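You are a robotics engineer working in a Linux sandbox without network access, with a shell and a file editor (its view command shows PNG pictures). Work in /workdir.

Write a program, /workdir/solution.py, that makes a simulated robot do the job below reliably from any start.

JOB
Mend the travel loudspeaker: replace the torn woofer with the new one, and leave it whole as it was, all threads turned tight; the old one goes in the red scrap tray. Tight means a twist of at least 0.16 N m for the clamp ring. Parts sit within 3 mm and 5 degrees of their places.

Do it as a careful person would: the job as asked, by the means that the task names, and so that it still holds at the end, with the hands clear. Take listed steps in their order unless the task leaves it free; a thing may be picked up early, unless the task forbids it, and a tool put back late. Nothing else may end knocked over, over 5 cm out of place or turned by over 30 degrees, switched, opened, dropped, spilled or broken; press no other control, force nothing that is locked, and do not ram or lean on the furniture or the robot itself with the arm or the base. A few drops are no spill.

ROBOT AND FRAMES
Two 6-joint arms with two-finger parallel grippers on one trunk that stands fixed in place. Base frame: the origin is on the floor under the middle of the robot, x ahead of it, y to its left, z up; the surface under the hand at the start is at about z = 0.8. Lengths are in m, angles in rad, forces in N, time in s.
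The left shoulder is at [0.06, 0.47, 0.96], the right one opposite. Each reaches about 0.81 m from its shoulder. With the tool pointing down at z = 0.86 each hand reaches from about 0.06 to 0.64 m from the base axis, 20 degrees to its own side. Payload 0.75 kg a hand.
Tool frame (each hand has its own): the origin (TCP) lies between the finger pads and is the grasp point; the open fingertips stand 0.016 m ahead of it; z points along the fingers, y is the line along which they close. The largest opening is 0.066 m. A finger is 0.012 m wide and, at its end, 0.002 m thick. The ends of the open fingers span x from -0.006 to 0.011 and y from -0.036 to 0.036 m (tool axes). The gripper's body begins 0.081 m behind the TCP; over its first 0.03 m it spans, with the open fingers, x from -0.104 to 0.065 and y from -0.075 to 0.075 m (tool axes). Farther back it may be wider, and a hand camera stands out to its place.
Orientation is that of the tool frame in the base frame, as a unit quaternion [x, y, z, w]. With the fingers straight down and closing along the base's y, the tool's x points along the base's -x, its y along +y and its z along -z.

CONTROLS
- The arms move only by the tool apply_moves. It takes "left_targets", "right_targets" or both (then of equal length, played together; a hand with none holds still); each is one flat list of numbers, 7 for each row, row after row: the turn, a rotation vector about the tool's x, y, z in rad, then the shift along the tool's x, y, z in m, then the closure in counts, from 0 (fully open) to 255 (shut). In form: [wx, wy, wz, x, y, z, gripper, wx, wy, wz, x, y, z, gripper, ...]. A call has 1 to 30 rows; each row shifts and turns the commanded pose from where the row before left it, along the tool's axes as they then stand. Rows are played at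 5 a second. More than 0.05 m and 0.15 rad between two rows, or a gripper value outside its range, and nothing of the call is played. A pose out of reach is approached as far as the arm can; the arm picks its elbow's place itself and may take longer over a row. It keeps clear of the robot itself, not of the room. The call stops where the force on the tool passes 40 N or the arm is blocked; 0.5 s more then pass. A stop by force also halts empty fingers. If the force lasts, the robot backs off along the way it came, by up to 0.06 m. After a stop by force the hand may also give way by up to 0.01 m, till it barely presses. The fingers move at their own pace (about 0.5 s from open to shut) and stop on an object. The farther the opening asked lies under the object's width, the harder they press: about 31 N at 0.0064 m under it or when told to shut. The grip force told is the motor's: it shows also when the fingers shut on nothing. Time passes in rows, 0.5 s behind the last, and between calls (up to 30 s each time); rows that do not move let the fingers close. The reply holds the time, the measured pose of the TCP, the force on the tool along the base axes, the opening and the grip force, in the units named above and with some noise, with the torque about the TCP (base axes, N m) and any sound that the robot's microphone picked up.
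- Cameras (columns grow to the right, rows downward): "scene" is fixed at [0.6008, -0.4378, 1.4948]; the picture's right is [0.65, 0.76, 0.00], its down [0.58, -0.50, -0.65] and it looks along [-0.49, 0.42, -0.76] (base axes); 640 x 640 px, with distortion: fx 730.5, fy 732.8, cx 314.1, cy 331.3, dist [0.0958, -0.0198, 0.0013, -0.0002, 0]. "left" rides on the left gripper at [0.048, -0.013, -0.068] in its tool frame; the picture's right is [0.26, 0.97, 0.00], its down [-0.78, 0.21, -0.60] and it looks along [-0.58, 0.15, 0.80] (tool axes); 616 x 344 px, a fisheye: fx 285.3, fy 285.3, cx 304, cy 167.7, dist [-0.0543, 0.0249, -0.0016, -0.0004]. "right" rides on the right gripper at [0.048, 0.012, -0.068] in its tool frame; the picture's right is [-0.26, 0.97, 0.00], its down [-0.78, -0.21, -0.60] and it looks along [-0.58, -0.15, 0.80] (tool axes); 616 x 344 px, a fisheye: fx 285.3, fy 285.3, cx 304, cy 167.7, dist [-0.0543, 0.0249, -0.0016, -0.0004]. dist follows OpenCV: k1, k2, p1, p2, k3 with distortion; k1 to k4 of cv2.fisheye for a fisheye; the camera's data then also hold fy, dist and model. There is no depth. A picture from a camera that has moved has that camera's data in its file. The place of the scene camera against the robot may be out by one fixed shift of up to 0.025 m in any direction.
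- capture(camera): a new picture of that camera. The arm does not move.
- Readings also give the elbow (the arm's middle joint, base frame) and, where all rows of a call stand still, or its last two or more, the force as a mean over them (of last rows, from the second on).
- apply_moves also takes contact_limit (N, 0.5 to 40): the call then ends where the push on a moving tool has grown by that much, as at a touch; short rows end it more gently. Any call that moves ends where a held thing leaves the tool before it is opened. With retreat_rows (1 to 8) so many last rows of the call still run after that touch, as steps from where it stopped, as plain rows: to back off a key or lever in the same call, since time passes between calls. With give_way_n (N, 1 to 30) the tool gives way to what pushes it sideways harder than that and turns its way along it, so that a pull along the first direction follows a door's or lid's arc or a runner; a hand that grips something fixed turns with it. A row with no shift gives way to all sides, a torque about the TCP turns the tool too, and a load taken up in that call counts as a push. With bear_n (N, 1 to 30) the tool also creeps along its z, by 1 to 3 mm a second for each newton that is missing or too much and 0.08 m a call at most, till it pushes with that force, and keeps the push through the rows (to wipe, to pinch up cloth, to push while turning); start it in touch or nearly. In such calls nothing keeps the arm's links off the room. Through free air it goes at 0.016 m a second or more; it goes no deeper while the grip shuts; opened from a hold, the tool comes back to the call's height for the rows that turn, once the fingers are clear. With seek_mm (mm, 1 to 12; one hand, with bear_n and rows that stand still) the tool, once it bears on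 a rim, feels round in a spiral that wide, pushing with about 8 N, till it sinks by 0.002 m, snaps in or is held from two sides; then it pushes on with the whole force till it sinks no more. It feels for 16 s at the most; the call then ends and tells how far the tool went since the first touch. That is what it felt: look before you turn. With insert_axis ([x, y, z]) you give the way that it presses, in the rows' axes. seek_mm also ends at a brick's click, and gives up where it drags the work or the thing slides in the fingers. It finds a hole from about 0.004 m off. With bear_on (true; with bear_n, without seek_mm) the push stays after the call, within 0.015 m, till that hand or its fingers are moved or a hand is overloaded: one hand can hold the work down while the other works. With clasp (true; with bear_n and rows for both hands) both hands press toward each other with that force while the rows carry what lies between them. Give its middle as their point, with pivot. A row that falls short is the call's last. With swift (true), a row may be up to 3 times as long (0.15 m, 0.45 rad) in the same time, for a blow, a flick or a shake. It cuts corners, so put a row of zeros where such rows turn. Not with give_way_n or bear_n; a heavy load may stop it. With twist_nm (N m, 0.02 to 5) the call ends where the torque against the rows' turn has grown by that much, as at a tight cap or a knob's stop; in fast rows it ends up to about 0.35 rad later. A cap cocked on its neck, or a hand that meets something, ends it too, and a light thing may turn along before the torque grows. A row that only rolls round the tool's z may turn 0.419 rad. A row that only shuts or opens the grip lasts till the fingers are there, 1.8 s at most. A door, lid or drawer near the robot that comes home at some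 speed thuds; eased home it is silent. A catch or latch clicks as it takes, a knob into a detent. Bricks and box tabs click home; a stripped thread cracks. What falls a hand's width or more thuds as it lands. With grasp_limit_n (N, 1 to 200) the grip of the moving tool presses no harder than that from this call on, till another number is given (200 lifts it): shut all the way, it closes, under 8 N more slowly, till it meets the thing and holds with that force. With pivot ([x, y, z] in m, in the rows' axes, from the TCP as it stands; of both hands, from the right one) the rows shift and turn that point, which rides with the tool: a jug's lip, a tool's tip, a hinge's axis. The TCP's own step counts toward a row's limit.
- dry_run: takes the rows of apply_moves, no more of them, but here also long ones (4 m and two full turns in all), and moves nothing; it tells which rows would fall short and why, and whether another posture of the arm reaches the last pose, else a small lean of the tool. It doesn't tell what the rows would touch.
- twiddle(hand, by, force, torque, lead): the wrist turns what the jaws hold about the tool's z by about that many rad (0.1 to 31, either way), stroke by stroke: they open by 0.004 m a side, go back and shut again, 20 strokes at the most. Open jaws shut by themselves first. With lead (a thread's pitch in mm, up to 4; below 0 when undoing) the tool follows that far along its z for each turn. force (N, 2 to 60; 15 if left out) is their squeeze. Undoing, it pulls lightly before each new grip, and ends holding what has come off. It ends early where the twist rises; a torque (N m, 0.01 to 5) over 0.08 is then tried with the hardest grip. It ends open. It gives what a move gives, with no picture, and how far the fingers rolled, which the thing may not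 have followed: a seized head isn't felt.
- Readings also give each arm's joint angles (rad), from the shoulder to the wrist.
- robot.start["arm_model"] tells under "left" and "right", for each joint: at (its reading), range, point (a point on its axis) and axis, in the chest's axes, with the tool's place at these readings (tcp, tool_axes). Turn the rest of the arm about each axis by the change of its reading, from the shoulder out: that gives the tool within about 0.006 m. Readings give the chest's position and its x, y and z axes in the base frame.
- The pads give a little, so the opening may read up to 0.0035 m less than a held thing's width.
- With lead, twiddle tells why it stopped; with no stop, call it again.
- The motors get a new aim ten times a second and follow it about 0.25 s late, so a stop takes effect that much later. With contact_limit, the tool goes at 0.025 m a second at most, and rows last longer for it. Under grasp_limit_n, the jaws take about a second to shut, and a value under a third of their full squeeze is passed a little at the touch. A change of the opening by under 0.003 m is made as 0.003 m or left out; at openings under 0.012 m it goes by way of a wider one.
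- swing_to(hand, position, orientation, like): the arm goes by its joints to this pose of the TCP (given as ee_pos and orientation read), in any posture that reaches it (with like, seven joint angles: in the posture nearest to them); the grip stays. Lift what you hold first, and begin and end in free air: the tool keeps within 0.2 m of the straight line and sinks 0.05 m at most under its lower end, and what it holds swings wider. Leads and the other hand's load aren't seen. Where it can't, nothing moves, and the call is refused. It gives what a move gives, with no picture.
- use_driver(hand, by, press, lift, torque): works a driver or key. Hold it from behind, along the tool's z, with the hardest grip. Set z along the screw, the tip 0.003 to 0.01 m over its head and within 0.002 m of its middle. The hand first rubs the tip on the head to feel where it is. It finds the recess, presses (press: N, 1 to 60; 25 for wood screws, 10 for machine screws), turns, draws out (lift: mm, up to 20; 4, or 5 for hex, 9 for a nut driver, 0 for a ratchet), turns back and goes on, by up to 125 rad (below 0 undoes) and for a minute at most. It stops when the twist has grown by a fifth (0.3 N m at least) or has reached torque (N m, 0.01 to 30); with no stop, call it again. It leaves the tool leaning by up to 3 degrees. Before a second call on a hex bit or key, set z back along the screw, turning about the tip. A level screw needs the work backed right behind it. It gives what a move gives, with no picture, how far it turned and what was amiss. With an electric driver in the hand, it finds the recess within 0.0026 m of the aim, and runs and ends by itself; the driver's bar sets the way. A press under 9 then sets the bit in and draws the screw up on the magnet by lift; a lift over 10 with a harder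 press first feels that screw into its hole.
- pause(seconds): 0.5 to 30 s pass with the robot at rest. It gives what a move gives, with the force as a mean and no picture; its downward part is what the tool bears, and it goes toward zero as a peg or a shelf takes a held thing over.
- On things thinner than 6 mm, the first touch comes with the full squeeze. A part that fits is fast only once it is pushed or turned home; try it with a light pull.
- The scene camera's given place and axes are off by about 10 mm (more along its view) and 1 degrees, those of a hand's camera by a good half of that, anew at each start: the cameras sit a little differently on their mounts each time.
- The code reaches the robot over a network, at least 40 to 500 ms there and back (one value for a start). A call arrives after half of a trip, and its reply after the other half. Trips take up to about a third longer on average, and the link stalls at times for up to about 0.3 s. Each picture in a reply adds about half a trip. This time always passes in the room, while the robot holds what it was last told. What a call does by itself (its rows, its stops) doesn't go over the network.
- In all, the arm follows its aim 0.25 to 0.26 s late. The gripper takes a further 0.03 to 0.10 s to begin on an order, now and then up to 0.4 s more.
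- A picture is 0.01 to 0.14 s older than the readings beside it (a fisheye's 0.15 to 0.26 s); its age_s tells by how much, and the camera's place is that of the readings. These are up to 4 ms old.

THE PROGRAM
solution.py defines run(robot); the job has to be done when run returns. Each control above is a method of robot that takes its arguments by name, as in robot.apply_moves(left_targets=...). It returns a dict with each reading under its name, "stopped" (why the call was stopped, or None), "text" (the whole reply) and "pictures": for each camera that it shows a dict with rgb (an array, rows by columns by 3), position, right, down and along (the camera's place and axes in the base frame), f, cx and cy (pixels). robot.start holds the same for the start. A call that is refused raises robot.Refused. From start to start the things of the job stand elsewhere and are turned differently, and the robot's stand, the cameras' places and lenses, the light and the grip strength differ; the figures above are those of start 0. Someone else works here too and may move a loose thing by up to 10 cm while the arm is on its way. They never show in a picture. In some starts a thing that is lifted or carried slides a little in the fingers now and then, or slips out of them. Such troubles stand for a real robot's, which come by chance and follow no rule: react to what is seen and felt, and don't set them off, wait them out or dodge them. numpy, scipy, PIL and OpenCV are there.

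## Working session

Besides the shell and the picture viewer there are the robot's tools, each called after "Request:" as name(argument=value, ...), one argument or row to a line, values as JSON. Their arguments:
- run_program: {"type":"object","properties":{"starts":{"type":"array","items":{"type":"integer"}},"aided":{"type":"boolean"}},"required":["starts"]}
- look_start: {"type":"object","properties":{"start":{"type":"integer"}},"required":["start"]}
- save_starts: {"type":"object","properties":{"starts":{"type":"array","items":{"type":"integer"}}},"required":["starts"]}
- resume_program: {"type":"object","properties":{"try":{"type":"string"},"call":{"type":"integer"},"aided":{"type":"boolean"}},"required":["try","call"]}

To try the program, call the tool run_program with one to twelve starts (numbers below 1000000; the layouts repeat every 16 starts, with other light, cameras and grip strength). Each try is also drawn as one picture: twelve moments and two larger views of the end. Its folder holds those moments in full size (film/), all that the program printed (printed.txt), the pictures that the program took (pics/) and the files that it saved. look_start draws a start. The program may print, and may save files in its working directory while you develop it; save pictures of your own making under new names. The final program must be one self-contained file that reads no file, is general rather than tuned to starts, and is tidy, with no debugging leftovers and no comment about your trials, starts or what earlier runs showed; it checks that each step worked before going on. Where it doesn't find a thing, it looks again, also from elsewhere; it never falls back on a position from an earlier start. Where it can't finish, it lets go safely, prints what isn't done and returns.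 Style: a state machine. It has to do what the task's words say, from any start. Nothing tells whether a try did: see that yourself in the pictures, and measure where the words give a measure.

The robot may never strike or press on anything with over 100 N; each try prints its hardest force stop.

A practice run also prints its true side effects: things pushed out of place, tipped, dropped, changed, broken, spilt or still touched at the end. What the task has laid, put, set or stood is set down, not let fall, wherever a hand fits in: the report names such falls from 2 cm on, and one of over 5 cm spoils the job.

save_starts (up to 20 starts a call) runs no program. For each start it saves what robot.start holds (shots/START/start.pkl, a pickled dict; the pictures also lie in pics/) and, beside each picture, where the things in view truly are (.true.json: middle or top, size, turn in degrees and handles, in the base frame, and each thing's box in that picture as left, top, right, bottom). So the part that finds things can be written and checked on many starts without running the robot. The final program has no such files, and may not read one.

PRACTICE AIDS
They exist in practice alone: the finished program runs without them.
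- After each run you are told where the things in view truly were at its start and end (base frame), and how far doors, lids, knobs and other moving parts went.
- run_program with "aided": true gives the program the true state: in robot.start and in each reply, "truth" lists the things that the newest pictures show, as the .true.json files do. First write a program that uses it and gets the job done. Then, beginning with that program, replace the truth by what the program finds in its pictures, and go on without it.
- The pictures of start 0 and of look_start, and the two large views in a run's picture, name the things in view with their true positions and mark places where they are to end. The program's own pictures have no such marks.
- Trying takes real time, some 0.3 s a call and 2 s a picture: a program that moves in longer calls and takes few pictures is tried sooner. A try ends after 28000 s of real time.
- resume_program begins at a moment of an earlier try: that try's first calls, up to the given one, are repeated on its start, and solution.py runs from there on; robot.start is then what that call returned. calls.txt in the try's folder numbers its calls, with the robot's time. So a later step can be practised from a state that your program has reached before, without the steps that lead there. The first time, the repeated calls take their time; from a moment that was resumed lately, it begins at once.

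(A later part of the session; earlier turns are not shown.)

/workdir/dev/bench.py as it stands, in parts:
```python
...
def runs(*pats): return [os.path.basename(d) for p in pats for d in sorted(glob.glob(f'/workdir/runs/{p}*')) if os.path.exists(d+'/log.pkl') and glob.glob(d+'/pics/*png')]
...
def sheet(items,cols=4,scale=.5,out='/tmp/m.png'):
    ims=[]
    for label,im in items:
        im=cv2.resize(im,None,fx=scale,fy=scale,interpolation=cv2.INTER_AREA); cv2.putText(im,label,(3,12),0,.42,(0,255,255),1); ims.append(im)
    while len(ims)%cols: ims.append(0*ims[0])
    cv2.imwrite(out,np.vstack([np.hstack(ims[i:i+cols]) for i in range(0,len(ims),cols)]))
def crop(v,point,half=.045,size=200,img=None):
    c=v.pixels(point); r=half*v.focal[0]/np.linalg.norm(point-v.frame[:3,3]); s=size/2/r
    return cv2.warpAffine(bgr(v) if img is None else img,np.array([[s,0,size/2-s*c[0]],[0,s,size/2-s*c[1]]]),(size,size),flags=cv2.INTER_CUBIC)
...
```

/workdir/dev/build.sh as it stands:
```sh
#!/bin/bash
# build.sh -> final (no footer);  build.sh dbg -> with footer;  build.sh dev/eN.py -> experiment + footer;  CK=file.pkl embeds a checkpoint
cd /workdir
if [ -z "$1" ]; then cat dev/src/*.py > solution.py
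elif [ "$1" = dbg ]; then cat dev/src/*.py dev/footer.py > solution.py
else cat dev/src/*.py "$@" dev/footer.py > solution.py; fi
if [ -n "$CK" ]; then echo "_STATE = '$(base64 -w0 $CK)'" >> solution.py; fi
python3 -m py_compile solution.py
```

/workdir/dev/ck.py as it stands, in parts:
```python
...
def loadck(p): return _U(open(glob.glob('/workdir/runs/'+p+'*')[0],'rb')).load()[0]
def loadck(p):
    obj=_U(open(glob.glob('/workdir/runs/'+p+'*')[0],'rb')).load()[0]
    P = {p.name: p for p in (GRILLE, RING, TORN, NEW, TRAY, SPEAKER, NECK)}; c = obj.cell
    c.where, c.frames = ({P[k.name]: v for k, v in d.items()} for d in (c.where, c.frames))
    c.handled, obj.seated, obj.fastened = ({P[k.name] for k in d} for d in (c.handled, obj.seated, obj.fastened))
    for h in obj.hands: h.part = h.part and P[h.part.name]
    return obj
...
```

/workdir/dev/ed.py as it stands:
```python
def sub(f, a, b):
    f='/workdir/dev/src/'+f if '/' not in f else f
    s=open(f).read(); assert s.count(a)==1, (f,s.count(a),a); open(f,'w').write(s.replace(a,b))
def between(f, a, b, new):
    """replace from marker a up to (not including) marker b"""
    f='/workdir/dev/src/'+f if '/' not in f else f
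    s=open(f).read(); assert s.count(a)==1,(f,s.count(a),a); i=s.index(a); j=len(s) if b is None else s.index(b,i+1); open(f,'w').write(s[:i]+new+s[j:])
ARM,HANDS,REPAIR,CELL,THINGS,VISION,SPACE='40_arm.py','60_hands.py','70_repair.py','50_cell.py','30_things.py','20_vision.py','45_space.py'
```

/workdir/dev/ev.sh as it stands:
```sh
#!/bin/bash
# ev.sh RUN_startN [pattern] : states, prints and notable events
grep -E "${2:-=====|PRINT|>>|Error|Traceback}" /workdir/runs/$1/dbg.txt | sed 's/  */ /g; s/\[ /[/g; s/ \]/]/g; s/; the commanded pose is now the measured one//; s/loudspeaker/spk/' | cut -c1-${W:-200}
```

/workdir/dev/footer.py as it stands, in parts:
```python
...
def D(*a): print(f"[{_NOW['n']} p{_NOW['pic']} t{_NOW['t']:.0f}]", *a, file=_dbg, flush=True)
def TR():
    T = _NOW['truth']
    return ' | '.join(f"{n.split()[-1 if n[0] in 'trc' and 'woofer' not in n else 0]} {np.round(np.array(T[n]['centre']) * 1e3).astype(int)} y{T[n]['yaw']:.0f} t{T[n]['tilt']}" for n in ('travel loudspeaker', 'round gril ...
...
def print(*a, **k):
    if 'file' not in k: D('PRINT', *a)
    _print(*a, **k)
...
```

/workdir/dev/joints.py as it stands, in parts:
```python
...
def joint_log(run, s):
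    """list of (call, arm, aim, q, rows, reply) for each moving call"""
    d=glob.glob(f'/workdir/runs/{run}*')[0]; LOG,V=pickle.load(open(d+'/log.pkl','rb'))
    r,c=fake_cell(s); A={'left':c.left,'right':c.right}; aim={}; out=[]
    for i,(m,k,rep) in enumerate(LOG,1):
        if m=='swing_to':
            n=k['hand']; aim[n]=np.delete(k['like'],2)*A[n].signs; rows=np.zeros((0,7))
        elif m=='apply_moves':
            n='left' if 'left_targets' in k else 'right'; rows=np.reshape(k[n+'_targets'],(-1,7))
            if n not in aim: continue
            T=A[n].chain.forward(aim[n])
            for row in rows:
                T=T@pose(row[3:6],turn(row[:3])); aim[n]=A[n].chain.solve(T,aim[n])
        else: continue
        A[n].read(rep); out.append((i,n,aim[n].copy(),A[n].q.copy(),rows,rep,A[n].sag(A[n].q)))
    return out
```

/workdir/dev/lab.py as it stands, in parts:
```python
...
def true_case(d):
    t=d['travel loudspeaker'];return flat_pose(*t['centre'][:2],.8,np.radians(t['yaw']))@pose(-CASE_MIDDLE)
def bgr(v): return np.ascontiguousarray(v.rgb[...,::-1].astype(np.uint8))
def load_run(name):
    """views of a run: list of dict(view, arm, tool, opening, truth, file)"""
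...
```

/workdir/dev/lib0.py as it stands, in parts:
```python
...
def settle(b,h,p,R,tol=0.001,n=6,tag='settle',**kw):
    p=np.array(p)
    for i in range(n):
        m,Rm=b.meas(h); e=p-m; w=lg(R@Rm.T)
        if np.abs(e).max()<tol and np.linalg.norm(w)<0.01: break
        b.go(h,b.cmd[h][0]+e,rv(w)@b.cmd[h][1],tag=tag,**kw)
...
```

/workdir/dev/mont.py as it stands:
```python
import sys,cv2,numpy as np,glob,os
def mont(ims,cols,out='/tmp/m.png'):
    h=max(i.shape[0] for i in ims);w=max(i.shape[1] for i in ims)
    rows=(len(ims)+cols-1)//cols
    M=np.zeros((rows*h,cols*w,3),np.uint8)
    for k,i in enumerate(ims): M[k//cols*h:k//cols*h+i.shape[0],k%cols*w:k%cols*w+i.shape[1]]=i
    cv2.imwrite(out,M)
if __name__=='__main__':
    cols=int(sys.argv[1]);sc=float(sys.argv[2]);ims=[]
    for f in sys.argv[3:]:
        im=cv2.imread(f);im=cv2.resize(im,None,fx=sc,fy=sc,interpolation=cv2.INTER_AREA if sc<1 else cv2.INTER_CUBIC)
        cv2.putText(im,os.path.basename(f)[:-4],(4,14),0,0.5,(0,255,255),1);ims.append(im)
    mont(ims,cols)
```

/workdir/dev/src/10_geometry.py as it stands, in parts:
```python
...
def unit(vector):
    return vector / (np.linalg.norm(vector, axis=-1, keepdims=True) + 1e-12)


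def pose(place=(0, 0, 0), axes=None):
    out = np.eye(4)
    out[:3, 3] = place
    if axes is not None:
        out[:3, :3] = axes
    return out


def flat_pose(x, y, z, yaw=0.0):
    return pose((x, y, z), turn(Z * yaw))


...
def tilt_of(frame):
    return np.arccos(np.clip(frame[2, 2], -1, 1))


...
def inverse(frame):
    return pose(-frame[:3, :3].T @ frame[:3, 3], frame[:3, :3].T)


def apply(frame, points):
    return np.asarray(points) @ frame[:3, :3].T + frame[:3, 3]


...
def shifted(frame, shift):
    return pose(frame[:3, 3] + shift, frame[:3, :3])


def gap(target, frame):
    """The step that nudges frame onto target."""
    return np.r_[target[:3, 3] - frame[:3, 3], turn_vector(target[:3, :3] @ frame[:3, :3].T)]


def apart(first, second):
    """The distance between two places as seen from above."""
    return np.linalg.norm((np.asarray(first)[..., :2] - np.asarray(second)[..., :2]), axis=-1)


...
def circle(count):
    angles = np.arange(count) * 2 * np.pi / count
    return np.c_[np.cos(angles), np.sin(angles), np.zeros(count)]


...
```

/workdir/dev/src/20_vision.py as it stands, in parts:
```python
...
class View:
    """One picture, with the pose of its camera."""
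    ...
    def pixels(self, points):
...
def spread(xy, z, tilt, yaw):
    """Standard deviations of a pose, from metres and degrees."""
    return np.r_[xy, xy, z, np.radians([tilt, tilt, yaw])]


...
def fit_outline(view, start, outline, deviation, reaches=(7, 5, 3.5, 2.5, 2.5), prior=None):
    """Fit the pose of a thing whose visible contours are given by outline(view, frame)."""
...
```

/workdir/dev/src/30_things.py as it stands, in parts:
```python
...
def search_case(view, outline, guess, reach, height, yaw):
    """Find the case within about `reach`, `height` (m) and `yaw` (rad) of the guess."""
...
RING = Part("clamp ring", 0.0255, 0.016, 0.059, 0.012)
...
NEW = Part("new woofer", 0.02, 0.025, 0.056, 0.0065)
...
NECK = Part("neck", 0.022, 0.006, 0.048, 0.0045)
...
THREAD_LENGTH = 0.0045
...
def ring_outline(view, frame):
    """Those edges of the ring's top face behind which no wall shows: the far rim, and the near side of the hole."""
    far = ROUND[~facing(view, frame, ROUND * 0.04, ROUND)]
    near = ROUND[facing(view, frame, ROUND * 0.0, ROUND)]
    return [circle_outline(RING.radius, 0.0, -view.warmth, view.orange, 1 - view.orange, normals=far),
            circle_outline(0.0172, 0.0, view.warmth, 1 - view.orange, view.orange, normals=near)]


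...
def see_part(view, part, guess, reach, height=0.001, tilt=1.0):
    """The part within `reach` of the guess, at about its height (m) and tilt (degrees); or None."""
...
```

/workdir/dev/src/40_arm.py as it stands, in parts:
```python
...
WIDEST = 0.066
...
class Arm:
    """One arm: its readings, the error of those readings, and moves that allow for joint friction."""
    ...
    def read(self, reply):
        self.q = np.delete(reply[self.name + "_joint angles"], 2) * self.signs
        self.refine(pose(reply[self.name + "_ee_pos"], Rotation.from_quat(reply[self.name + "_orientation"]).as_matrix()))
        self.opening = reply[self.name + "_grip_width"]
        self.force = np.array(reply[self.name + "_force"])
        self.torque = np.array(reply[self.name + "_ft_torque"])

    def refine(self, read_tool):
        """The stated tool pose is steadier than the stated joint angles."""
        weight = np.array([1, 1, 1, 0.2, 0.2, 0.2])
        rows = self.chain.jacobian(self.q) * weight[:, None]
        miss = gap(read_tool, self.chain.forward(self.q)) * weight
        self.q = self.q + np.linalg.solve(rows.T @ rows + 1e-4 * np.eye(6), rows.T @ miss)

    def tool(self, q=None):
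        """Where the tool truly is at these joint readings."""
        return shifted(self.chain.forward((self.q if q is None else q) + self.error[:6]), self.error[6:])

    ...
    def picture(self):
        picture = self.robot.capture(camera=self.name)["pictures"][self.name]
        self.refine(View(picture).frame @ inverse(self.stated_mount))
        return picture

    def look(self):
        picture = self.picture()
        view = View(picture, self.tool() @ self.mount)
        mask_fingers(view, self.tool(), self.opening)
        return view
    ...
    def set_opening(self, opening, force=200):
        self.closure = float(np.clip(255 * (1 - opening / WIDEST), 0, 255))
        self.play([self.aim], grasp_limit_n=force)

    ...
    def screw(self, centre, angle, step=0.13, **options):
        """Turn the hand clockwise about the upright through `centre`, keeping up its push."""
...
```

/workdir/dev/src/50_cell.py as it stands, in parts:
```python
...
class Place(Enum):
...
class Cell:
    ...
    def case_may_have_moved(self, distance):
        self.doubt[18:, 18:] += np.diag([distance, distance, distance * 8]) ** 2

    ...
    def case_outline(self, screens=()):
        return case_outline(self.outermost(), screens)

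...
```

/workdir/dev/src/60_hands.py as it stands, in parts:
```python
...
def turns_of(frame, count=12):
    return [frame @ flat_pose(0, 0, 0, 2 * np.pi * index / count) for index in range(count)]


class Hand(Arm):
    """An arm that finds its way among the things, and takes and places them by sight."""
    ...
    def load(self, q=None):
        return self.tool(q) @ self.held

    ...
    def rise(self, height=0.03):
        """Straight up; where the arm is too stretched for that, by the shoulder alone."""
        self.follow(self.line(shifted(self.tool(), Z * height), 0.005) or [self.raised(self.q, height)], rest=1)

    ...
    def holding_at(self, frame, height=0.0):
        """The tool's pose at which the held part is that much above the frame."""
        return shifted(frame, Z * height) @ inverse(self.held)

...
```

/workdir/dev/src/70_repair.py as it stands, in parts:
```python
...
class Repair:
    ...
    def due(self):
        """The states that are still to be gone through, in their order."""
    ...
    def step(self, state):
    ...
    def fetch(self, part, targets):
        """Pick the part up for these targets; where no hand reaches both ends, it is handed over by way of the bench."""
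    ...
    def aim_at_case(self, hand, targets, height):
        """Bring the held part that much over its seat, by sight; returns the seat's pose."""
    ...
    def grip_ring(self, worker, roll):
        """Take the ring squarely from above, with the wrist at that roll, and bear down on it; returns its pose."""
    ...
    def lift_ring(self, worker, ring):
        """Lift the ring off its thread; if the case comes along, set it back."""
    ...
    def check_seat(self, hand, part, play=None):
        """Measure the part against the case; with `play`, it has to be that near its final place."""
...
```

```bash
cd /workdir; cat > /tmp/drops.py <<'EOF'
import pickle,glob,re,numpy as np,os
np.set_printoptions(precision=1,suppress=True,linewidth=220)
def T(r): return {t['name']:t for t in r.get('truth') or [] if 'centre' in t}
for d in sorted(glob.glob('/workdir/runs/0[4-9]*')):
    if not os.path.exists(d+'/log.pkl') or not os.path.exists(d+'/dbg.txt'): continue
    txt=open(d+'/dbg.txt').read()
    if 'SEAT_RING' not in txt: continue
    L=pickle.load(open(d+'/log.pkl','rb')); LOG=L[0]
    first=int(txt.split()[0][1:]); off=first if first>2 else 0
    marks=[(int(a),b) for a,b in re.findall(r'^\[(\d+) p\d+ t\d+\] ===== (\w+)',txt,re.M)]
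    for (a,n),(b,_) in zip(marks,marks[1:]):
        if n!='SEAT_RING': continue
        last={}; drop=None; w0=None
        for i in range(a-off,min(b-off+8,len(LOG))):
            m,k,r=LOG[i]
            if m=='capture':
                t=T(r)
                if drop is not None:
                    g=lambda tt,n:(np.array(tt[n]['centre'])*1e3,tt[n]['yaw'],tt[n]['tilt']) if n in tt else (np.full(3,np.nan),np.nan,np.nan)
                    s0,r0,n0=[g(last,x) for x in('travel loudspeaker','clamp ring','new woofer')]
                    s1,r1,n1=[g(t,x) for x in('travel loudspeaker','clamp ring','new woofer')]
                    print(os.path.basename(d),drop,'w%.1f'%w0,'ringrel %4.0f wooferrel %4.0f'%((r0[1]-s0[1])%360,(n0[1]-s0[1])%360),'| case moved',np.linalg.norm(s1[0]-s0[0]).round(),round(s1[1]-s0[1]),'woofer dyaw',round(n1[1]-n0[1]) if n1[1]==n1[1] else None,'t',n1[2],'ring z',r1[0][2],'t',r1[2],'dyaw',round(r1[1]-r0[1]) if r1[1]==r1[1] else None); break
                last.update(t)
            elif m=='apply_moves':
                arm='left' if 'left_targets' in k else 'right'
                rows=np.reshape(k[arm+'_targets'],(-1,7))
                if drop is None and rows[-1,6]==0 and 'grasp_limit_n' in k and i>a-off+12: drop=i+off+1
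                elif drop is None: w0=r[arm+'_grip_width']*1e3
EOF
python3 /tmp/drops.py
```

```text
043_start2 241 w49.1 ringrel  133 wooferrel  276 | case moved 0.0 0 woofer dyaw 0 t 0 ring z 856.0 t 0 dyaw 0
049_start1 209 w50.0 ringrel   70 wooferrel  196 | case moved 0.0 0 woofer dyaw 0 t 0 ring z 856.0 t 0 dyaw -2
049_start2 218 w50.3 ringrel  137 wooferrel  302 | case moved 0.0 0 woofer dyaw 0 t 0 ring z 856.0 t 0 dyaw 0
050_start3 246 w49.3 ringrel  113 wooferrel   62 | case moved 1.0 0 woofer dyaw -11 t 0 ring z 856.0 t 0 dyaw -2
050_start4 217 w49.6 ringrel  135 wooferrel    1 | case moved 0.0 0 woofer dyaw 0 t 0 ring z 856.0 t 0 dyaw 0
050_start5 229 w50.0 ringrel  340 wooferrel   66 | case moved 0.0 0 woofer dyaw 1 t 0 ring z 856.0 t 0 dyaw 0
051_start11 225 w50.4 ringrel  138 wooferrel  236 | case moved 0.0 0 woofer dyaw 0 t 0 ring z 856.0 t 0 dyaw 1
051_start6 233 w50.3 ringrel  132 wooferrel  130 | case moved 0.0 0 woofer dyaw 0 t 0 ring z 856.0 t 0 dyaw 0
057_start6 242 w50.2 ringrel  340 wooferrel  255 | case moved 0.0 0 woofer dyaw 0 t 0 ring z 856.0 t 0 dyaw -1
057_start8 305 w49.5 ringrel   99 wooferrel   97 | case moved 0.0 0 woofer dyaw 0 t 0 ring z 856.0 t 0 dyaw 1
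061_start7 388 w50.2 ringrel  347 wooferrel   48 | case moved 0.0 0 woofer dyaw 0 t 0 ring z 856.0 t 0 dyaw 0
062_start0 249 w49.7 ringrel   40 wooferrel  341 | case moved 13.0 18 woofer dyaw -15 t 8 ring z 856.0 t 0 dyaw -3
062_start10 229 w49.6 ringrel  334 wooferrel  127 | case moved 0.0 0 woofer dyaw 0 t 0 ring z 856.0 t 0 dyaw 0
062_start12 229 w50.2 ringrel   68 wooferrel  215 | case moved 0.0 0 woofer dyaw 0 t 0 ring z 856.0 t 0 dyaw 0
062_start14 266 w49.3 ringrel   13 wooferrel   63 | case moved 211.0 177 woofer dyaw 96 t 164 ring z 816.0 t 164 dyaw 158
062_start15 253 w50.1 ringrel   92 wooferrel  164 | case moved 0.0 0 woofer dyaw 0 t 0 ring z 856.0 t 0 dyaw 0
062_start2 233 w49.1 ringrel  140 wooferrel  302 | case moved 0.0 0 woofer dyaw 0 t 0 ring z 856.0 t 0 dyaw -2
062_start9 289 w49.6 ringrel   48 wooferrel  178 | case moved 0.0 0 woofer dyaw 0 t 0 ring z 856.0 t 0 dyaw 0
```

```bash
cd /workdir
cat > dev/e41.py <<'EOF'


def experiment(r):
    rb = r.robot
    rb.capture(camera='scene'); D('before', TR())
    rep = rb.apply_moves(left_targets=[0, 0, 0, 0, 0, 0, 0], grasp_limit_n=200)
    for i in range(3):
        rb.capture(camera='scene'); D('after', TR())
EOF
CK=runs/062_start14/ck_0231_SEAT_RING.pkl dev/build.sh dev/e41.py
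```

```text
(no output)
```

Request:
resume_program(
  try="062_start14",
  call=265,
  aided=true,
)

```text
start 14: the program ran to its end; ended at 535 s after 5 calls; force stops 0; side effects: none; picture: runs/063_start14/film.png
truly, at the start (base frame, m): travel loudspeaker middle [0.432, 0.021, 0.824], turned -139.0 degrees; new woofer middle [0.494, -0.107, 0.812], turned -63.0 degrees; clamp ring middle [0.456, 0.042, 0.851], turned -139.0 degrees; round grille middle [0.456, 0.042, 0.852], turned -139.0 degrees; torn woofer middle [0.456, 0.042, 0.843], turned -139.0 degrees; red scrap tray top [0.39, 0.24, 0.804], turned -87.0 degrees; scrap tray middle [0.39, 0.24, 0.812], turned -87.0 degrees; index card middle [0.64, 0.265, 0.801], turned 0.0 degrees; fault note middle [0.71, 0.12, 0.802], turned -82.0 degrees; rubber stamp middle [0.745, 0.235, 0.833], turned -90.0 degrees; bottom cover middle [0.701, 0.0, 0.802], turned -88.0 degrees
truly, at the end (base frame, m): travel loudspeaker middle [0.418, 0.034, 0.824], turned -135.0 degrees; new woofer middle [0.44, 0.056, 0.843], turned -106.0 degrees; clamp ring middle [0.44, 0.056, 0.856], turned -96.0 degrees; round grille middle [0.379, 0.124, 0.81], turned -149.0 degrees; torn woofer middle [0.388, 0.24, 0.816], turned -14.0 degrees; red scrap tray top [0.391, 0.239, 0.804], turned -87.0 degrees; scrap tray middle [0.391, 0.239, 0.812], turned -87.0 degrees; bottom cover middle [0.701, 0.0, 0.802], turned -88.0 degrees; fault note middle [0.71, 0.12, 0.802], turned -82.0 degrees; index card middle [0.64, 0.265, 0.801], turned 0.0 degrees; rubber stamp middle [0.745, 0.235, 0.833], turned -90.0 degrees; screw tray middle [0.65, -0.305, 0.804], turned -90.0 degrees; battery link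 middle [0.674, -0.339, 0.804], turned -82.0 degrees; laptop middle [0.713, -0.6, 0.813], turned -90.0 degrees; ink pad middle [0.8, 0.295, 0.805], turned -90.0 degrees
```

```bash
cd /workdir; W=230 dev/ev.sh $(ls runs | tail -1) .
```

```text
[232 p1 t474] before spk [419 36 824] y-134 t0 | grille [379 124 810] y-149 t0 | ring [438 58 866] y-120 t0 | torn [388 240 816] y-14 t0 | new [441 59 843] y-71 t0
[234 p2 t533] after spk [418 34 824] y-135 t0 | grille [379 124 810] y-149 t0 | ring [440 56 856] y-96 t0 | torn [388 240 816] y-14 t0 | new [440 56 843] y-106 t0
[235 p3 t533] after spk [418 34 824] y-135 t0 | grille [379 124 810] y-149 t0 | ring [440 56 856] y-96 t0 | torn [388 240 816] y-14 t0 | new [440 56 843] y-106 t0
[236 p4 t533] after spk [418 34 824] y-135 t0 | grille [379 124 810] y-149 t0 | ring [440 56 856] y-96 t0 | torn [388 240 816] y-14 t0 | new [440 56 843] y-106 t0
[236 p4 t533] ===== END spk [418 34 824] y-135 t0 | grille [379 124 810] y-149 t0 | ring [440 56 856] y-96 t0 | torn [388 240 816] y-14 t0 | new [440 56 843] y-106 t0
```

```bash
cd /workdir; cat dev/lab.py dev/bench.py | head -80; python3 - <<'EOF'
import pickle
LOG,V=pickle.load(open('/workdir/runs/062_start14/log.pkl','rb'))
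for t in LOG[251][2]['truth']:
    if t['name'] in('clamp ring','travel loudspeaker','new woofer'): print(t)
EOF
```

```text
# dev helpers for offline work: exec(open('dev/lab.py').read())
import pickle,glob,time,sys,json,os
for _f in sorted(glob.glob('/workdir/dev/src/*.py')): exec(compile(open(_f).read(),_f,'exec'))
sys.path.insert(0,'/workdir/dev')
from mont import mont
np.set_printoptions(precision=2,suppress=True,linewidth=200)
U=np.array([1e3,1e3,1e3,57.3,57.3,57.3])
def shot(s):
    st=pickle.load(open(f'/workdir/shots/{s}/start.pkl','rb'));d={}
    for c in ['scene','left','right']:
        for t in json.load(open(f'/workdir/shots/{s}/pics/000_{c}.true.json'))['things']: d.setdefault(t['name'],t)
    return st,d
def true_case(d):
    t=d['travel loudspeaker'];return flat_pose(*t['centre'][:2],.8,np.radians(t['yaw']))@pose(-CASE_MIDDLE)
def bgr(v): return np.ascontiguousarray(v.rgb[...,::-1].astype(np.uint8))
def load_run(name):
    """views of a run: list of dict(view, arm, tool, opening, truth, file)"""
    d=glob.glob(f'/workdir/runs/{name}*')[0]
    LOG,V=pickle.load(open(d+'/log.pkl','rb'))
    caps=[(k['camera'],r['pictures'][k['camera']]) for m,k,r in LOG if m=='capture']
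    files=sorted(glob.glob(d+'/pics/*.png'),key=lambda f:(int(os.path.basename(f).split('_')[0]),f))[-len(caps):]
    out=[]
    for pic,name,frame,tool,opening,truth in V:
        p=dict(caps[pic-1][1]);p['rgb']=cv2.imread(files[pic-1])[...,::-1]
        v=View(p,frame); mask_fingers(v,tool,opening)
        out.append(dict(view=v,arm=name,tool=tool,opening=opening,truth=truth,file=os.path.basename(files[pic-1])[:-4],pic=pic))
    return out
def rectify(v,frame,half=0.032,res=0.0001,img=None):
    a=span(half,res);g=grid(a,a);P=apply(frame,np.c_[g[:,1],-g[:,0],0*g[:,0]]);px=v.pixels(P).reshape(len(a),len(a),2).astype(np.float32)
    return cv2.remap(bgr(v) if img is None else img,px[...,0],px[...,1],cv2.INTER_CUBIC)
def plot(series, w=1500, h=230, out='/tmp/m.png'):
    """series: list of (title, [(x, y, bgr), ...])"""
    ims=[]
    for title,sets in series:
        im=np.full((h,w,3),255,np.uint8); xs=np.concatenate([s[0] for s in sets]); ys=np.concatenate([s[1] for s in sets])
        x0,x1=xs.min(),xs.max(); y0,y1=np.percentile(ys,[0.5,99.5]); y1+=1e-9
        fx=lambda x:(40+(np.asarray(x)-x0)/(x1-x0+1e-9)*(w-50)).astype(int); fy=lambda y:(h-15-(np.clip(y,y0,y1)-y0)/(y1-y0)*(h-25)).astype(int)
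        st=10**np.floor(np.log10((y1-y0)/2))
        for v in np.arange(np.ceil(y0/st),y1/st)*st: cv2.line(im,(40,int(fy(v))),(w,int(fy(v))),(220,220,220)); cv2.putText(im,f'{v:g}',(0,int(fy(v))+4),0,.4,(0,0,0))
        st=10**np.floor(np.log10((x1-x0)/3))
        for v in np.arange(np.ceil(x0/st),x1/st)*st: cv2.putText(im,f'{v:g}',(int(fx(v))-8,h-2),0,.35,(0,0,0))
        for x,y,c in sets:
            for a,b in zip(fx(x),fy(y)): cv2.circle(im,(int(a),int(b)),2,c,-1)
        cv2.putText(im,title,(45,12),0,.5,(0,0,0)); ims.append(im)
    cv2.imwrite(out,np.vstack(ims))
# bench.py : helpers to replay vision on all saved hand pictures
exec(open('/workdir/dev/lab.py').read())
NAMES={GRILLE:'round grille',RING:'clamp ring',TORN:'torn woofer',NEW:'new woofer',TRAY:'scrap tray'}
def runs(*pats): return [os.path.basename(d) for p in pats for d in sorted(glob.glob(f'/workdir/runs/{p}*')) if os.path.exists(d+'/log.pkl') and glob.glob(d+'/pics/*png')]
def true_top(T,part):
    t=T[NAMES[part]]; return flat_pose(*(np.array(t['centre'])+Z*part.height/2),np.radians(t['yaw']))
def sheet(items,cols=4,scale=.5,out='/tmp/m.png'):
    ims=[]
    for label,im in items:
        im=cv2.resize(im,None,fx=scale,fy=scale,interpolation=cv2.INTER_AREA); cv2.putText(im,label,(3,12),0,.42,(0,255,255),1); ims.append(im)
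    while len(ims)%cols: ims.append(0*ims[0])
    cv2.imwrite(out,np.vstack([np.hstack(ims[i:i+cols]) for i in range(0,len(ims),cols)]))
def crop(v,point,half=.045,size=200,img=None):
    c=v.pixels(point); r=half*v.focal[0]/np.linalg.norm(point-v.frame[:3,3]); s=size/2/r
    return cv2.warpAffine(bgr(v) if img is None else img,np.array([[s,0,size/2-s*c[0]],[0,s,size/2-s*c[1]]]),(size,size),flags=cv2.INTER_CUBIC)
def finger_cover(v,tool,opening,points):
    """share of the points that the fingers hide (rough)"""
    eye=v.frame[:3,3]; b=hand_balls(opening,np.zeros(3))[7:]; c=apply(tool,b[:,:3]); d=unit(points-eye)
    t=((c-eye)@d.T).T; dist=np.linalg.norm(eye+d[:,None]*t[...,None]-c,axis=2)
    return (dist<b[:,3]*.8).any(1).mean()
{'name': 'travel loudspeaker', 'centre': [0.419, 0.036, 0.824], 'size': [0.132, 0.062, 0.048], 'yaw': -134.0, 'tilt': 0, 'foot_top_z': [0.8, 0.848]}
{'name': 'new woofer', 'centre': [0.441, 0.059, 0.843], 'size': [0.04, 0.04, 0.025], 'yaw': -71.0, 'tilt': 0, 'foot_top_z': [0.831, 0.856]}
{'name': 'clamp ring', 'centre': [0.439, 0.058, 0.876], 'size': [0.051, 0.05, 0.016], 'yaw': -121.0, 'tilt': 0, 'foot_top_z': [0.868, 0.885]}
```

```bash
cd /workdir; cat > /tmp/b20.py <<'EOF'
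exec(open('/workdir/dev/bench.py').read())
import re
items=[]
for run in runs('061','062'):
    txt=open(f'/workdir/runs/{run}/dbg.txt').read()
    marks=[(int(a),b) for a,b in re.findall(r'^\[\d+ p(\d+) t\d+\] ===== (\w+)',txt,re.M)]
    V=None
    for (a,n),(b,_) in zip(marks,marks[1:]):
        if n!='SEAT_RING': continue
        V=V or {v['pic']:v for v in load_run(run)}
        for p in range(a+1,b+1):
            if p not in V: continue
            v=V[p]; T=v['truth']
            if 'clamp ring' not in T or 'new woofer' not in T: continue
            r,w=np.array(T['clamp ring']['centre']),np.array(T['new woofer']['centre'])
            if r[2]<.866 or apart(r,w)>.02: continue
            view=v['view']; tool=v['tool']
            ring=see_part(view,RING,pose(apply(tool,[0.003,0,0.004])),0.008,0.002,3)
            if not ring: print(run,p,'no ring'); continue
            out=case_outline(NEW,[(RING,ring.frame)])
            g=search_case(view,out,true_case(T),0.015,0.005,0.05)
            s=fit_outline(view,g,out,spread(0.004,0.003,1.0,3))
            neck=apply(s.frame,Z*NECK.seat)
            d=ring.frame[:3,3]-neck; tr=r+Z*.008-np.r_[w[:2],.848]
            cam=unit((view.frame[:3,3]-neck)*[1,1,0])
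            e=d-tr
            print(run,p,'est',d*1e3,'true',tr*1e3,'err along cam %.1f side %.1f z %.1f'%(e@cam*1e3,e@np.cross(Z,cam)*1e3,e[2]*1e3),'ring',ring.support,round(ring.share,2),'tilt %.1f'%np.degrees(tilt_of(ring.frame)),'case',s.support,'tilt %.1f z %.1f'%(np.degrees(tilt_of(s.frame)),neck[2]*1e3-848),'inhand',(inverse(tool)@ring.frame)[:3,3]*1e3, 'lean %.0f'%(180-np.degrees(tilt_of(tool))))
            im=bgr(view)
            for c in ring_outline(view,ring.frame):
                for u in view.pixels(apply(ring.frame,c.points)): cv2.circle(im,tuple(np.round(u).astype(int).tolist()),1,(255,0,255),-1)
            items.append((f'{run} {p}',crop(view,ring.frame[:3,3]-Z*.01,.045,400,im)))
sheet(items[1::2],4,1)
EOF
python3 /tmp/b20.py
```

```text
061_start7 42 est [ 0.21  1.29 42.86] true [ 0.  0. 43.] err along cam 1.2 side -0.5 z -0.1 ring 107 0.99 tilt 0.7 case 158 tilt 0.0 z -0.1 inhand [4.42 0.1  5.43] lean 11
061_start7 43 est [ 0.24  1.58 35.68] true [ 0.  1. 36.] err along cam 0.5 side -0.4 z -0.3 ring 105 0.97 tilt 0.6 case 167 tilt 0.1 z 0.1 inhand [4.42 0.11 5.36] lean 11
062_start0 43 est [-2.53 -1.73 42.05] true [-3. -1. 42.] err along cam 0.9 side -0.0 z 0.0 ring 96 0.89 tilt 1.6 case 83 tilt 0.2 z 0.0 inhand [4.35 0.19 5.42] lean 9
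062_start0 44 est [-0.71  0.99 35.92] true [-2.  1. 36.] err along cam 0.9 side 0.9 z -0.1 ring 102 0.94 tilt 1.8 case 78 tilt 0.2 z -0.3 inhand [4.34 0.17 5.42] lean 9
062_start10 39 est [ 0.98 -1.52 43.42] true [ 1. -2. 43.] err along cam 0.2 side -0.4 z 0.4 ring 108 1.0 tilt 0.5 case 138 tilt 0.1 z -0.2 inhand [4.03 0.08 4.98] lean 11
062_start10 40 est [ 0.72  0.69 33.59] true [ 0.  0. 34.] err along cam -0.3 side -0.9 z -0.4 ring 107 0.99 tilt 0.8 case 139 tilt 0.2 z 0.3 inhand [4.03 0.08 4.93] lean 11
062_start12 39 est [ 0.1  -0.75 45.38] true [ 0. -1. 44.] err along cam -0.1 side -0.3 z 1.4 ring 79 0.87 tilt 1.2 case 118 tilt 0.2 z -1.5 inhand [ 3.48 -0.06  4.95] lean 1
062_start12 40 est [-1.13 -0.24 35.65] true [-1. -1. 35.] err along cam 0.3 side -0.7 z 0.7 ring 81 0.89 tilt 1.2 case 91 tilt 0.2 z 0.5 inhand [ 3.49 -0.04  4.92] lean 1
062_start14 43 est [-0.59 -3.33 42.78] true [-1. -4. 43.] err along cam 0.8 side 0.0 z -0.2 ring 104 0.96 tilt 0.7 case 152 tilt 0.3 z -0.0 inhand [ 4.73 -0.18  4.32] lean 10
062_start14 44 est [-1.66 -0.26 36.33] true [-2. -1. 36.] err along cam 0.8 side 0.1 z 0.3 ring 108 1.0 tilt 1.0 case 160 tilt 0.4 z 0.1 inhand [ 4.77 -0.2   4.28] lean 10
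062_start15 43 est [ 0.23  0.63 43.01] true [-1.  1. 43.] err along cam -1.3 side -0.1 z 0.0 ring 102 0.94 tilt 0.7 case 169 tilt 0.2 z -0.3 inhand [3.65 0.04 5.71] lean 11
062_start15 44 est [ 0.93 -0.17 35.74] true [ 0.  0. 36.] err along cam -0.9 side -0.2 z -0.3 ring 106 0.98 tilt 0.7 case 169 tilt 0.1 z -0.0 inhand [3.67 0.   5.64] lean 11
062_start2 43 est [-0.54 -0.83 45.01] true [-2. -1. 45.] err along cam 1.3 side 0.6 z 0.0 ring 94 0.87 tilt 0.7 case 161 tilt 0.7 z -0.3 inhand [4.55 0.18 4.02] lean 10
062_start2 44 est [-0.49  2.22 35.23] true [-2.  2. 35.] err along cam 1.4 side 0.5 z 0.2 ring 99 0.92 tilt 0.9 case 166 tilt 0.8 z -0.0 inhand [4.51 0.15 4.09] lean 10
062_start9 48 est [-2.78 -0.13 44.69] true [-3.  1. 45.] err along cam -0.1 side -1.1 z -0.3 ring 86 0.8 tilt 0.1 case 116 tilt 0.2 z -0.2 inhand [ 5.3  -0.07  5.69] lean 10
062_start9 49 est [-1.99 -0.87 35.46] true [-3.  0. 35.] err along cam 0.7 side -1.1 z 0.5 ring 87 0.81 tilt 0.2 case 112 tilt 0.1 z -0.2 inhand [ 5.34 -0.07  5.58] lean 10
```

```bash
cd /workdir; cat dev/ck.py; cat > dev/replay.py <<'EOF'
# replay(run, ck): a Repair whose robot gives back the logged replies from that checkpoint on
exec(open('/workdir/dev/bench.py').read())
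exec(open('/workdir/dev/ck.py').read().split('\n',1)[1].replace("exec(open('/workdir/dev/lab.py').read())","").replace("exec(open('/workdir/dev/bench.py').read())",""))
class Done(BaseException): pass
class Tape:
    class Refused(Exception): pass
    def __init__(s,run,n):
        d=glob.glob(f'/workdir/runs/{run}*')[0]; s.LOG,_=pickle.load(open(d+'/log.pkl','rb'))
        first=int(open(d+'/dbg.txt').readline().split()[0][1:]); s.off=first if first>2 else 0; s.n=n; s.stop=10**9
        caps=[i for i,(m,k,r) in enumerate(s.LOG) if m=='capture']
        files=sorted(glob.glob(d+'/pics/*.png'),key=lambda f:(int(os.path.basename(f).split('_')[0]),f))[-len(caps):]
        s.files=dict(zip(caps,files)); s.truth={}
    def __getattr__(s,m):
        def call(**k):
            i=s.n-s.off
            if s.n>=s.stop or i>=len(s.LOG): raise Done
            mm,kk,r=s.LOG[i]; s.n+=1
            if mm!=m: print('diverged',s.n,m,mm); raise Done
            if m=='capture':
                r=dict(r); c=kk['camera']; r['pictures']={c:dict(r['pictures'][c],rgb=cv2.imread(s.files[i])[...,::-1])}
                s.truth={t['name']:t for t in r.get('truth') or [] if 'centre' in t}
            return r
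        return call
def replay(run,n,stop=10**9):
    r=loadck(f'{run}/ck_{n:04d}'); t=Tape(run,n); t.stop=stop
    r.robot=r.cell.robot=t
    for h in r.hands: h.robot=t
    return r,t
def go(r):
    try:
        while True: r.step(r.due()[0])
    except Done: pass
EOF
```

```text
# loadck(path) -> Repair object of a checkpoint (offline)
exec(open('/workdir/dev/bench.py').read())
class _U(pickle.Unpickler):
    def persistent_load(s,k): return None if k=='robot' else globals()[k]
def loadck(p): return _U(open(glob.glob('/workdir/runs/'+p+'*')[0],'rb')).load()[0]
def loadck(p):
    obj=_U(open(glob.glob('/workdir/runs/'+p+'*')[0],'rb')).load()[0]
    P = {p.name: p for p in (GRILLE, RING, TORN, NEW, TRAY, SPEAKER, NECK)}; c = obj.cell
    c.where, c.frames = ({P[k.name]: v for k, v in d.items()} for d in (c.where, c.frames))
    c.handled, obj.seated, obj.fastened = ({P[k.name] for k in d} for d in (c.handled, obj.seated, obj.fastened))
    for h in obj.hands: h.part = h.part and P[h.part.name]
    return obj
def ang(s):
    t=s.tool; h=heading_of(t); l=np.arctan2(t[:2,2]@[np.cos(h),np.sin(h)],-t[2,2])
    return f"{s.hand.name[0]} h{np.degrees(h):.0f} l{np.degrees(l):.0f} c{s.cost:.2f}"
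```

```bash
cd /workdir; cat > /tmp/b21.py <<'EOF'
exec(open('/workdir/dev/replay.py').read())
r,t=replay('062_start14',231,266)
_sc=Hand.sight_case
def sc(s,reach=0.012):
    case,view=_sc(s,reach); L=s.load(); print(t.n,'ring-seat',(L[:3,3]-case[:3,3])*1e3,'tilt',np.degrees(tilt_of(L)),'held',s.held[:3,3]*1e3,'case',case[:3,3]*1e3,'tool',s.tool()[:3,3]*1e3); return case,view
Hand.sight_case=sc
_st=Arm.settle
def st(s,tool,*a):
    _st(s,tool,*a); print(t.n,'settled',s.tool()[:3,3]*1e3,'target',tool[:3,3]*1e3, 'load', s.load()[:3,3]*1e3 if s.part else None)
Arm.settle=st
_cl=Hand.check_load
def cl(s,view):
    seen=see_part(view,s.part,s.load(),0.008,0.002,3)
    print(t.n,' see',seen and (seen.support,round(seen.share,2),(inverse(s.tool())@seen.frame)[:3,3]*1e3,np.degrees(tilt_of(seen.frame)).round(1),np.sqrt(np.diag(seen.covariance))*U)); _cl(s,view)
Hand.check_load=cl
go(r)
EOF
python3 /tmp/b21.py
```

```text
239 settled [491.41 148.29 818.77] target [491.75 148.02 819.47] load None
243  see (108, np.float64(1.0), array([ 4.66, -0.15,  4.54]), np.float64(0.6), array([0.11, 0.11, 0.39, 0.4 , 0.38, 9.85]))
245  see (104, np.float64(0.96), array([ 4.73, -0.18,  4.32]), np.float64(0.7), array([0.06, 0.08, 0.24, 0.41, 0.4 , 9.99]))
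245 ring-seat [-0.71 -3.29 90.78] tilt 0.1423149767681337 held [ 4.73 -0.18  4.32] case [448.59  57.99 800.09] tool [443.32  51.79 894.3 ]
251 settled [444.68  54.8  887.93] target [444.07  55.03 887.03] load [449.21  57.77 884.5 ]
252  see (108, np.float64(1.0), array([ 4.77, -0.2 ,  4.28]), np.float64(1.0), array([0.06, 0.08, 0.23, 0.39, 0.42, 9.98]))
252 ring-seat [-1.66 -0.27 84.33] tilt 0.029058559538691915 held [ 4.77 -0.2   4.28] case [448.75  57.67 800.08] tool [442.54  54.43 887.8 ]
255 settled [444.83  54.05 888.5 ] target [444.2   54.69 886.98] load [449.39  57.03 885.11]
265 settled [443.81  54.89 877.25] target [444.2   54.69 875.98] load [448.34  57.92 873.87]
```

```bash
cd /workdir; cat > /tmp/b22.py <<'EOF'
exec(open('/workdir/dev/ck.py').read())
for run in runs('062'):
    LOG,V=pickle.load(open(f'/workdir/runs/{run}/log.pkl','rb'))
    r=loadck(run+'/ck_0002'); last=None; out={'left':[],'right':[]}
    for i,(m,k,rep) in enumerate(LOG):
        if m!='capture': last=rep; continue
        c=k['camera']
        if c=='scene' or last is None: continue
        p=dict(rep['pictures'][c],rgb=np.zeros((2,2,3)))
        tool=pose(last[c+'_ee_pos'],Rotation.from_quat(last[c+'_orientation']).as_matrix())
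        mnt=inverse(tool)@View(p).frame
        out[c].append(gap(mnt,getattr(r.cell,c).stated_mount)*U)
    for c in out:
        a=np.array(out[c]); print(run,c,len(a),'median',np.median(a,0),'sd',a.std(0),'stated',getattr(r.cell,c).stated_mount[:3,3]*1e3)
EOF
python3 /tmp/b22.py
```

```text
062_start0 left 7 median [-1.83 -1.62 -0.9   0.1  -0.04  0.03] sd [0.27 0.54 0.17 0.06 0.02 0.04] stated [ 47.91 -11.49 -66.86]
062_start0 right 73 median [-0.41  0.56 -0.11  0.13 -0.01 -0.  ] sd [0.5  0.32 0.18 0.08 0.06 0.05] stated [ 48.02  12.16 -68.04]
062_start10 left 7 median [ 0.92  0.21  0.32  0.13 -0.02  0.07] sd [0.48 0.71 0.16 0.04 0.05 0.06] stated [ 46.65 -13.18 -66.88]
062_start10 right 53 median [ 0.05 -0.19  0.21  0.07  0.02  0.04] sd [0.41 0.38 0.23 0.06 0.06 0.04] stated [ 47.32  13.08 -68.4 ]
062_start12 left 48 median [-0.52 -0.41  0.01  0.02 -0.   -0.05] sd [0.65 0.54 0.15 0.05 0.04 0.05] stated [ 48.24 -12.06 -67.01]
062_start12 right 12 median [-0.29  0.15 -0.11 -0.09  0.06  0.02] sd [0.24 0.18 0.18 0.04 0.04 0.04] stated [ 47.93  12.2  -67.99]
062_start13 left 13 median [ 0.61  0.91  0.28 -0.06  0.    0.07] sd [0.49 0.74 0.29 0.06 0.05 0.06] stated [ 46.57 -13.32 -66.86]
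062_start13 right 7 median [ 0.67 -0.27  0.1   0.03  0.07  0.11] sd [0.18 0.22 0.19 0.03 0.06 0.05] stated [ 47.25  13.15 -68.23]
062_start14 left 78 median [-2.01  0.36 -0.45 -0.14  0.01 -0.06] sd [0.67 0.65 0.35 0.06 0.07 0.05] stated [ 48.43 -12.27 -66.51]
062_start14 right 43 median [ 0.06  0.24 -0.17 -0.13 -0.08  0.01] sd [0.42 0.32 0.25 0.05 0.08 0.05] stated [ 47.67  12.42 -68.04]
062_start15 left 8 median [ 0.64 -1.08 -0.05  0.   -0.03 -0.04] sd [0.43 0.59 0.29 0.03 0.07 0.03] stated [ 46.53 -12.38 -66.77]
062_start15 right 68 median [ 0.55 -0.15  0.14  0.09 -0.06  0.01] sd [0.35 0.39 0.17 0.04 0.05 0.04] stated [ 47.11  12.93 -68.27]
062_start2 left 13 median [ 0.84 -1.24 -0.47  0.08  0.07  0.08] sd [0.41 0.84 0.4  0.08 0.05 0.04] stated [ 46.58 -12.02 -66.25]
062_start2 right 51 median [-0.18 -0.67  0.36  0.04 -0.03 -0.06] sd [0.34 0.49 0.24 0.05 0.06 0.05] stated [ 47.86  13.18 -68.49]
062_start9 left 61 median [-1.65  0.29 -0.2   0.06 -0.   -0.01] sd [0.5  0.53 0.2  0.04 0.05 0.05] stated [ 48.64 -12.86 -66.92]
062_start9 right 8 median [ 0.21  0.24 -0.23 -0.05  0.08  0.04] sd [0.25 0.3  0.19 0.05 0.04 0.05] stated [ 47.41  12.25 -68.02]
```

```bash
cd /workdir; cat > /tmp/b23.py <<'EOF'
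exec(open('/workdir/dev/ck.py').read())
for run in runs('062'):
    LOG,V=pickle.load(open(f'/workdir/runs/{run}/log.pkl','rb'))
    last=None; out={'left':[],'right':[]}
    for i,(m,k,rep) in enumerate(LOG):
        if m!='capture': last=rep; continue
        c=k['camera']
        if c=='scene' or last is None: continue
        p=dict(rep['pictures'][c],rgb=np.zeros((2,2,3)))
        tool=pose(last[c+'_ee_pos'],Rotation.from_quat(last[c+'_orientation']).as_matrix())
        out[c].append((tool,View(p).frame))
    for c in out:
        if len(out[c])<20: continue
        A=np.concatenate([np.c_[t[:3,:3],np.eye(3)] for t,f in out[c]]); b=np.concatenate([f[:3,3]-t[:3,3] for t,f in out[c]])
        x=np.linalg.lstsq(A,b,rcond=None)[0]; res=(A@x-b).reshape(-1,3)
        print(run,c,len(out[c]),'mount',x[:3]*1e3,'base shift',x[3:]*1e3,'res sd',res.std(0)*1e3,'mad',np.median(abs(res),0)*1e3)
print({k:v for k,v in LOG[251][2].items() if k not in('truth',)} if 0 else '')
for m,k,rep in LOG:
    if m=='capture' and k['camera']!='scene': print({a:b for a,b in rep.items() if a!='truth'}); break
EOF
python3 /tmp/b23.py
```

```text
062_start0 right 73 mount [ 47.53  12.63 -67.94] base shift [-0.51 -0.1   0.27] res sd [0.19 0.17 0.17] mad [0.15 0.11 0.11]
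062_start10 right 53 mount [ 47.49  12.6  -67.66] base shift [0.33 0.47 0.51] res sd [0.16 0.15 0.22] mad [0.12 0.1  0.15]
062_start12 left 48 mount [ 47.49 -12.6  -67.89] base shift [-0.83  0.22 -0.86] res sd [0.15 0.15 0.15] mad [0.12 0.09 0.1 ]
062_start14 left 78 mount [ 47.58 -12.56 -67.98] base shift [-1.09  0.3  -1.31] res sd [0.18 0.16 0.19] mad [0.12 0.11 0.15]
062_start14 right 43 mount [ 47.54  12.6  -67.89] base shift [-0.19 -0.48  0.35] res sd [0.16 0.2  0.18] mad [0.12 0.14 0.13]
062_start15 right 68 mount [ 47.5   12.57 -67.56] base shift [0.16 0.48 0.58] res sd [0.15 0.14 0.17] mad [0.11 0.1  0.13]
062_start2 right 51 mount [ 47.49  12.56 -67.87] base shift [-0.23  0.48  0.32] res sd [0.17 0.2  0.23] mad [0.11 0.11 0.13]
062_start9 left 61 mount [ 47.56 -12.63 -67.84] base shift [-0.76 -0.11 -0.78] res sd [0.16 0.19 0.17] mad [0.12 0.13 0.12]

{'stopped': None, 'text': 'taken', 'taken': '', 'pictures': {'left': {'position': array([0.54, 0.09, 1.06]), 'right': array([-0.99,  0.03,  0.13]), 'down': array([0.05, 0.99, 0.13]), 'along': array([-0.12,  0.14, -0.98]), 'f': 285.3, 'cx': 304.0, 'cy': 167.7, 'fy': 285.3, 'dist': array([-0.05,  0.02, -0.  , -0.  ]), 'model': 'fisheye', 'age_s': 0.212}}}
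```

```bash
cd /workdir; cat > /tmp/p2.py <<'EOF'
exec(open('/workdir/dev/ed.py').read())
sub(ARM,'''        picture = self.robot.capture(camera=self.name)["pictures"][self.name]
        self.refine(View(picture).frame @ inverse(self.stated_mount))
        return picture

    def look(self):
        picture = self.picture()
        view = View(picture, self.tool() @ self.mount)
''','''        return self.robot.capture(camera=self.name)["pictures"][self.name]

    def look(self):
        view = View(self.picture(), self.tool() @ self.mount)
''')
EOF
python3 /tmp/p2.py
cat > dev/e42.py <<'EOF'


def state():
    T = _NOW['truth']; g = lambda n: np.r_[np.array(T[n]['centre']) * 1e3, T[n]['yaw'], T[n]['tilt']]
    return np.array([g('travel loudspeaker'), g('clamp ring'), g('new woofer')])
def delta(tag, a):
    b = state(); d = b - a
    kick = abs(d[2, 3] - d[0, 3]) > 3 or np.linalg.norm(d[0, :2]) > 2.5
    return f"{tag}: case {d[0, [0, 1, 3]]} woofer {d[2, 3]:.0f} t{b[2, 4]:.0f} ring z{b[1, 2]:.0f} t{b[1, 4]:.0f} {'KICK' if kick else ''}"
def experiment(r):
    cell = r.cell; rng = np.random.default_rng(SEED)
    hand = r.fetch(RING, turns_of(cell.seat(RING)))
    for n, off in enumerate(OFFSETS):
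        targets = turns_of(cell.seat(RING) @ flat_pose(0, 0, 0, rng.uniform(0, 0.5)))
        seat = r.aim_at_case(hand, targets, THREAD_LENGTH + 0.02)
        a = rng.uniform(0, 6.3); shift = np.array([np.cos(a), np.sin(a), 0]) * off * 1e-3
        hand.settle(hand.holding_at(shifted(seat, shift), THREAD_LENGTH + 0.009), 0.0006, 0.0015)
        r.robot.capture(camera=hand.name); s0 = state()
        hand.set_opening(WIDEST)
        hand.part, cell.where[RING] = None, Place.CASE
        hand.rise(0.008); cell.case_may_have_moved(0.003)
        r.check_seat(hand, RING); one = delta('drop', s0); s1 = state()
        ring = r.grip_ring(hand, rng.uniform(-2, 2)); two = delta('grip', s1); s2 = state()
        if not r.lift_ring(hand, ring):
            hand.screw(ring[:3, 3], -0.5); r.lift_ring(hand, ring)
        D('CYCLE', n, 'aim', shift[:2] * 1e3, 'true', (s0[1] - s0[2])[:3], one, '|', two, '|', delta('lift', s2))
SEED = 1; OFFSETS = [0] * 24
EOF
CK=runs/062_start14/ck_0231_SEAT_RING.pkl dev/build.sh dev/e42.py
```

```text
(no output)
```

Request:
resume_program(
  try="062_start14",
  call=231,
  aided=true,
)

```text
start 14: the program crashed; ended at 594 s after 79 calls; force stops 0; side effects: none; picture: runs/064_start14/film.png
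truly, at the start (base frame, m): travel loudspeaker middle [0.432, 0.021, 0.824], turned -139.0 degrees; new woofer middle [0.494, -0.107, 0.812], turned -63.0 degrees; clamp ring middle [0.456, 0.042, 0.851], turned -139.0 degrees; round grille middle [0.456, 0.042, 0.852], turned -139.0 degrees; torn woofer middle [0.456, 0.042, 0.843], turned -139.0 degrees; red scrap tray top [0.39, 0.24, 0.804], turned -87.0 degrees; scrap tray middle [0.39, 0.24, 0.812], turned -87.0 degrees; index card middle [0.64, 0.265, 0.801], turned 0.0 degrees; fault note middle [0.71, 0.12, 0.802], turned -82.0 degrees; rubber stamp middle [0.745, 0.235, 0.833], turned -90.0 degrees; bottom cover middle [0.701, 0.0, 0.802], turned -88.0 degrees
truly, at the end (base frame, m): travel loudspeaker middle [0.434, 0.027, 0.824], turned -128.0 degrees; new woofer middle [0.453, 0.052, 0.843], turned -62.0 degrees; clamp ring middle [0.453, 0.052, 0.856], turned 106.0 degrees; round grille middle [0.379, 0.124, 0.81], turned -149.0 degrees; torn woofer middle [0.388, 0.24, 0.816], turned -14.0 degrees; red scrap tray top [0.391, 0.239, 0.804], turned -87.0 degrees; scrap tray middle [0.391, 0.239, 0.812], turned -87.0 degrees; bottom cover middle [0.701, 0.0, 0.802], turned -88.0 degrees; fault note middle [0.71, 0.12, 0.802], turned -82.0 degrees; index card middle [0.64, 0.265, 0.801], turned 0.0 degrees; rubber stamp middle [0.745, 0.235, 0.833], turned -90.0 degrees; screw tray middle [0.65, -0.305, 0.804], turned -90.0 degrees; battery link middle [0.674, -0.339, 0.804], turned -82.0 degrees; laptop middle [0.713, -0.6, 0.813], turned -90.0 degrees; ink pad middle [0.8, 0.295, 0.805], turned -90.0 degrees
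Traceback (most recent call last):
  File "solution.py", line 2517, in run
    try: _run(_Proxy(robot)); D('===== END', TR())
         ~~~~^^^^^^^^^^^^^^^
  File "solution.py", line 2513, in _run
    if 'experiment' in globals(): return experiment(r)
                                         ~~~~~~~~~~^^^
  File "solution.py", line 2426, in experiment
    if not r.lift_ring(hand, ring):
           ~~~~~~~~~~~^^^^^^^^^^^^
  File "solution.py", line 2264, in lift_ring
    worker.move(shifted(start, Z * 0.012), 0.002, rest=1)
    ~~~~~~~~~~~^^^^^^^^^^^^^^^^^^^^^^^^^^^^^^^^^^^^^^^^^^
  File "solution.py", line 1086, in move
    self.follow(path, rest)
    ~~~~~~~~~~~^^^^^^^^^^^^
  File "solution.py", line 1066, in follow
    self.play(aims, rest)
    ~~~~~~~~~^^^^^^^^^^^^
  File "solution.py", line 1052, in play
    raise Trouble(f"the {self.name} arm was {reply['stopped'].split(';')[0]}")
<run_path>.Trouble: the left arm was stopped in row 8 (left hand): the held thing left the tool
```

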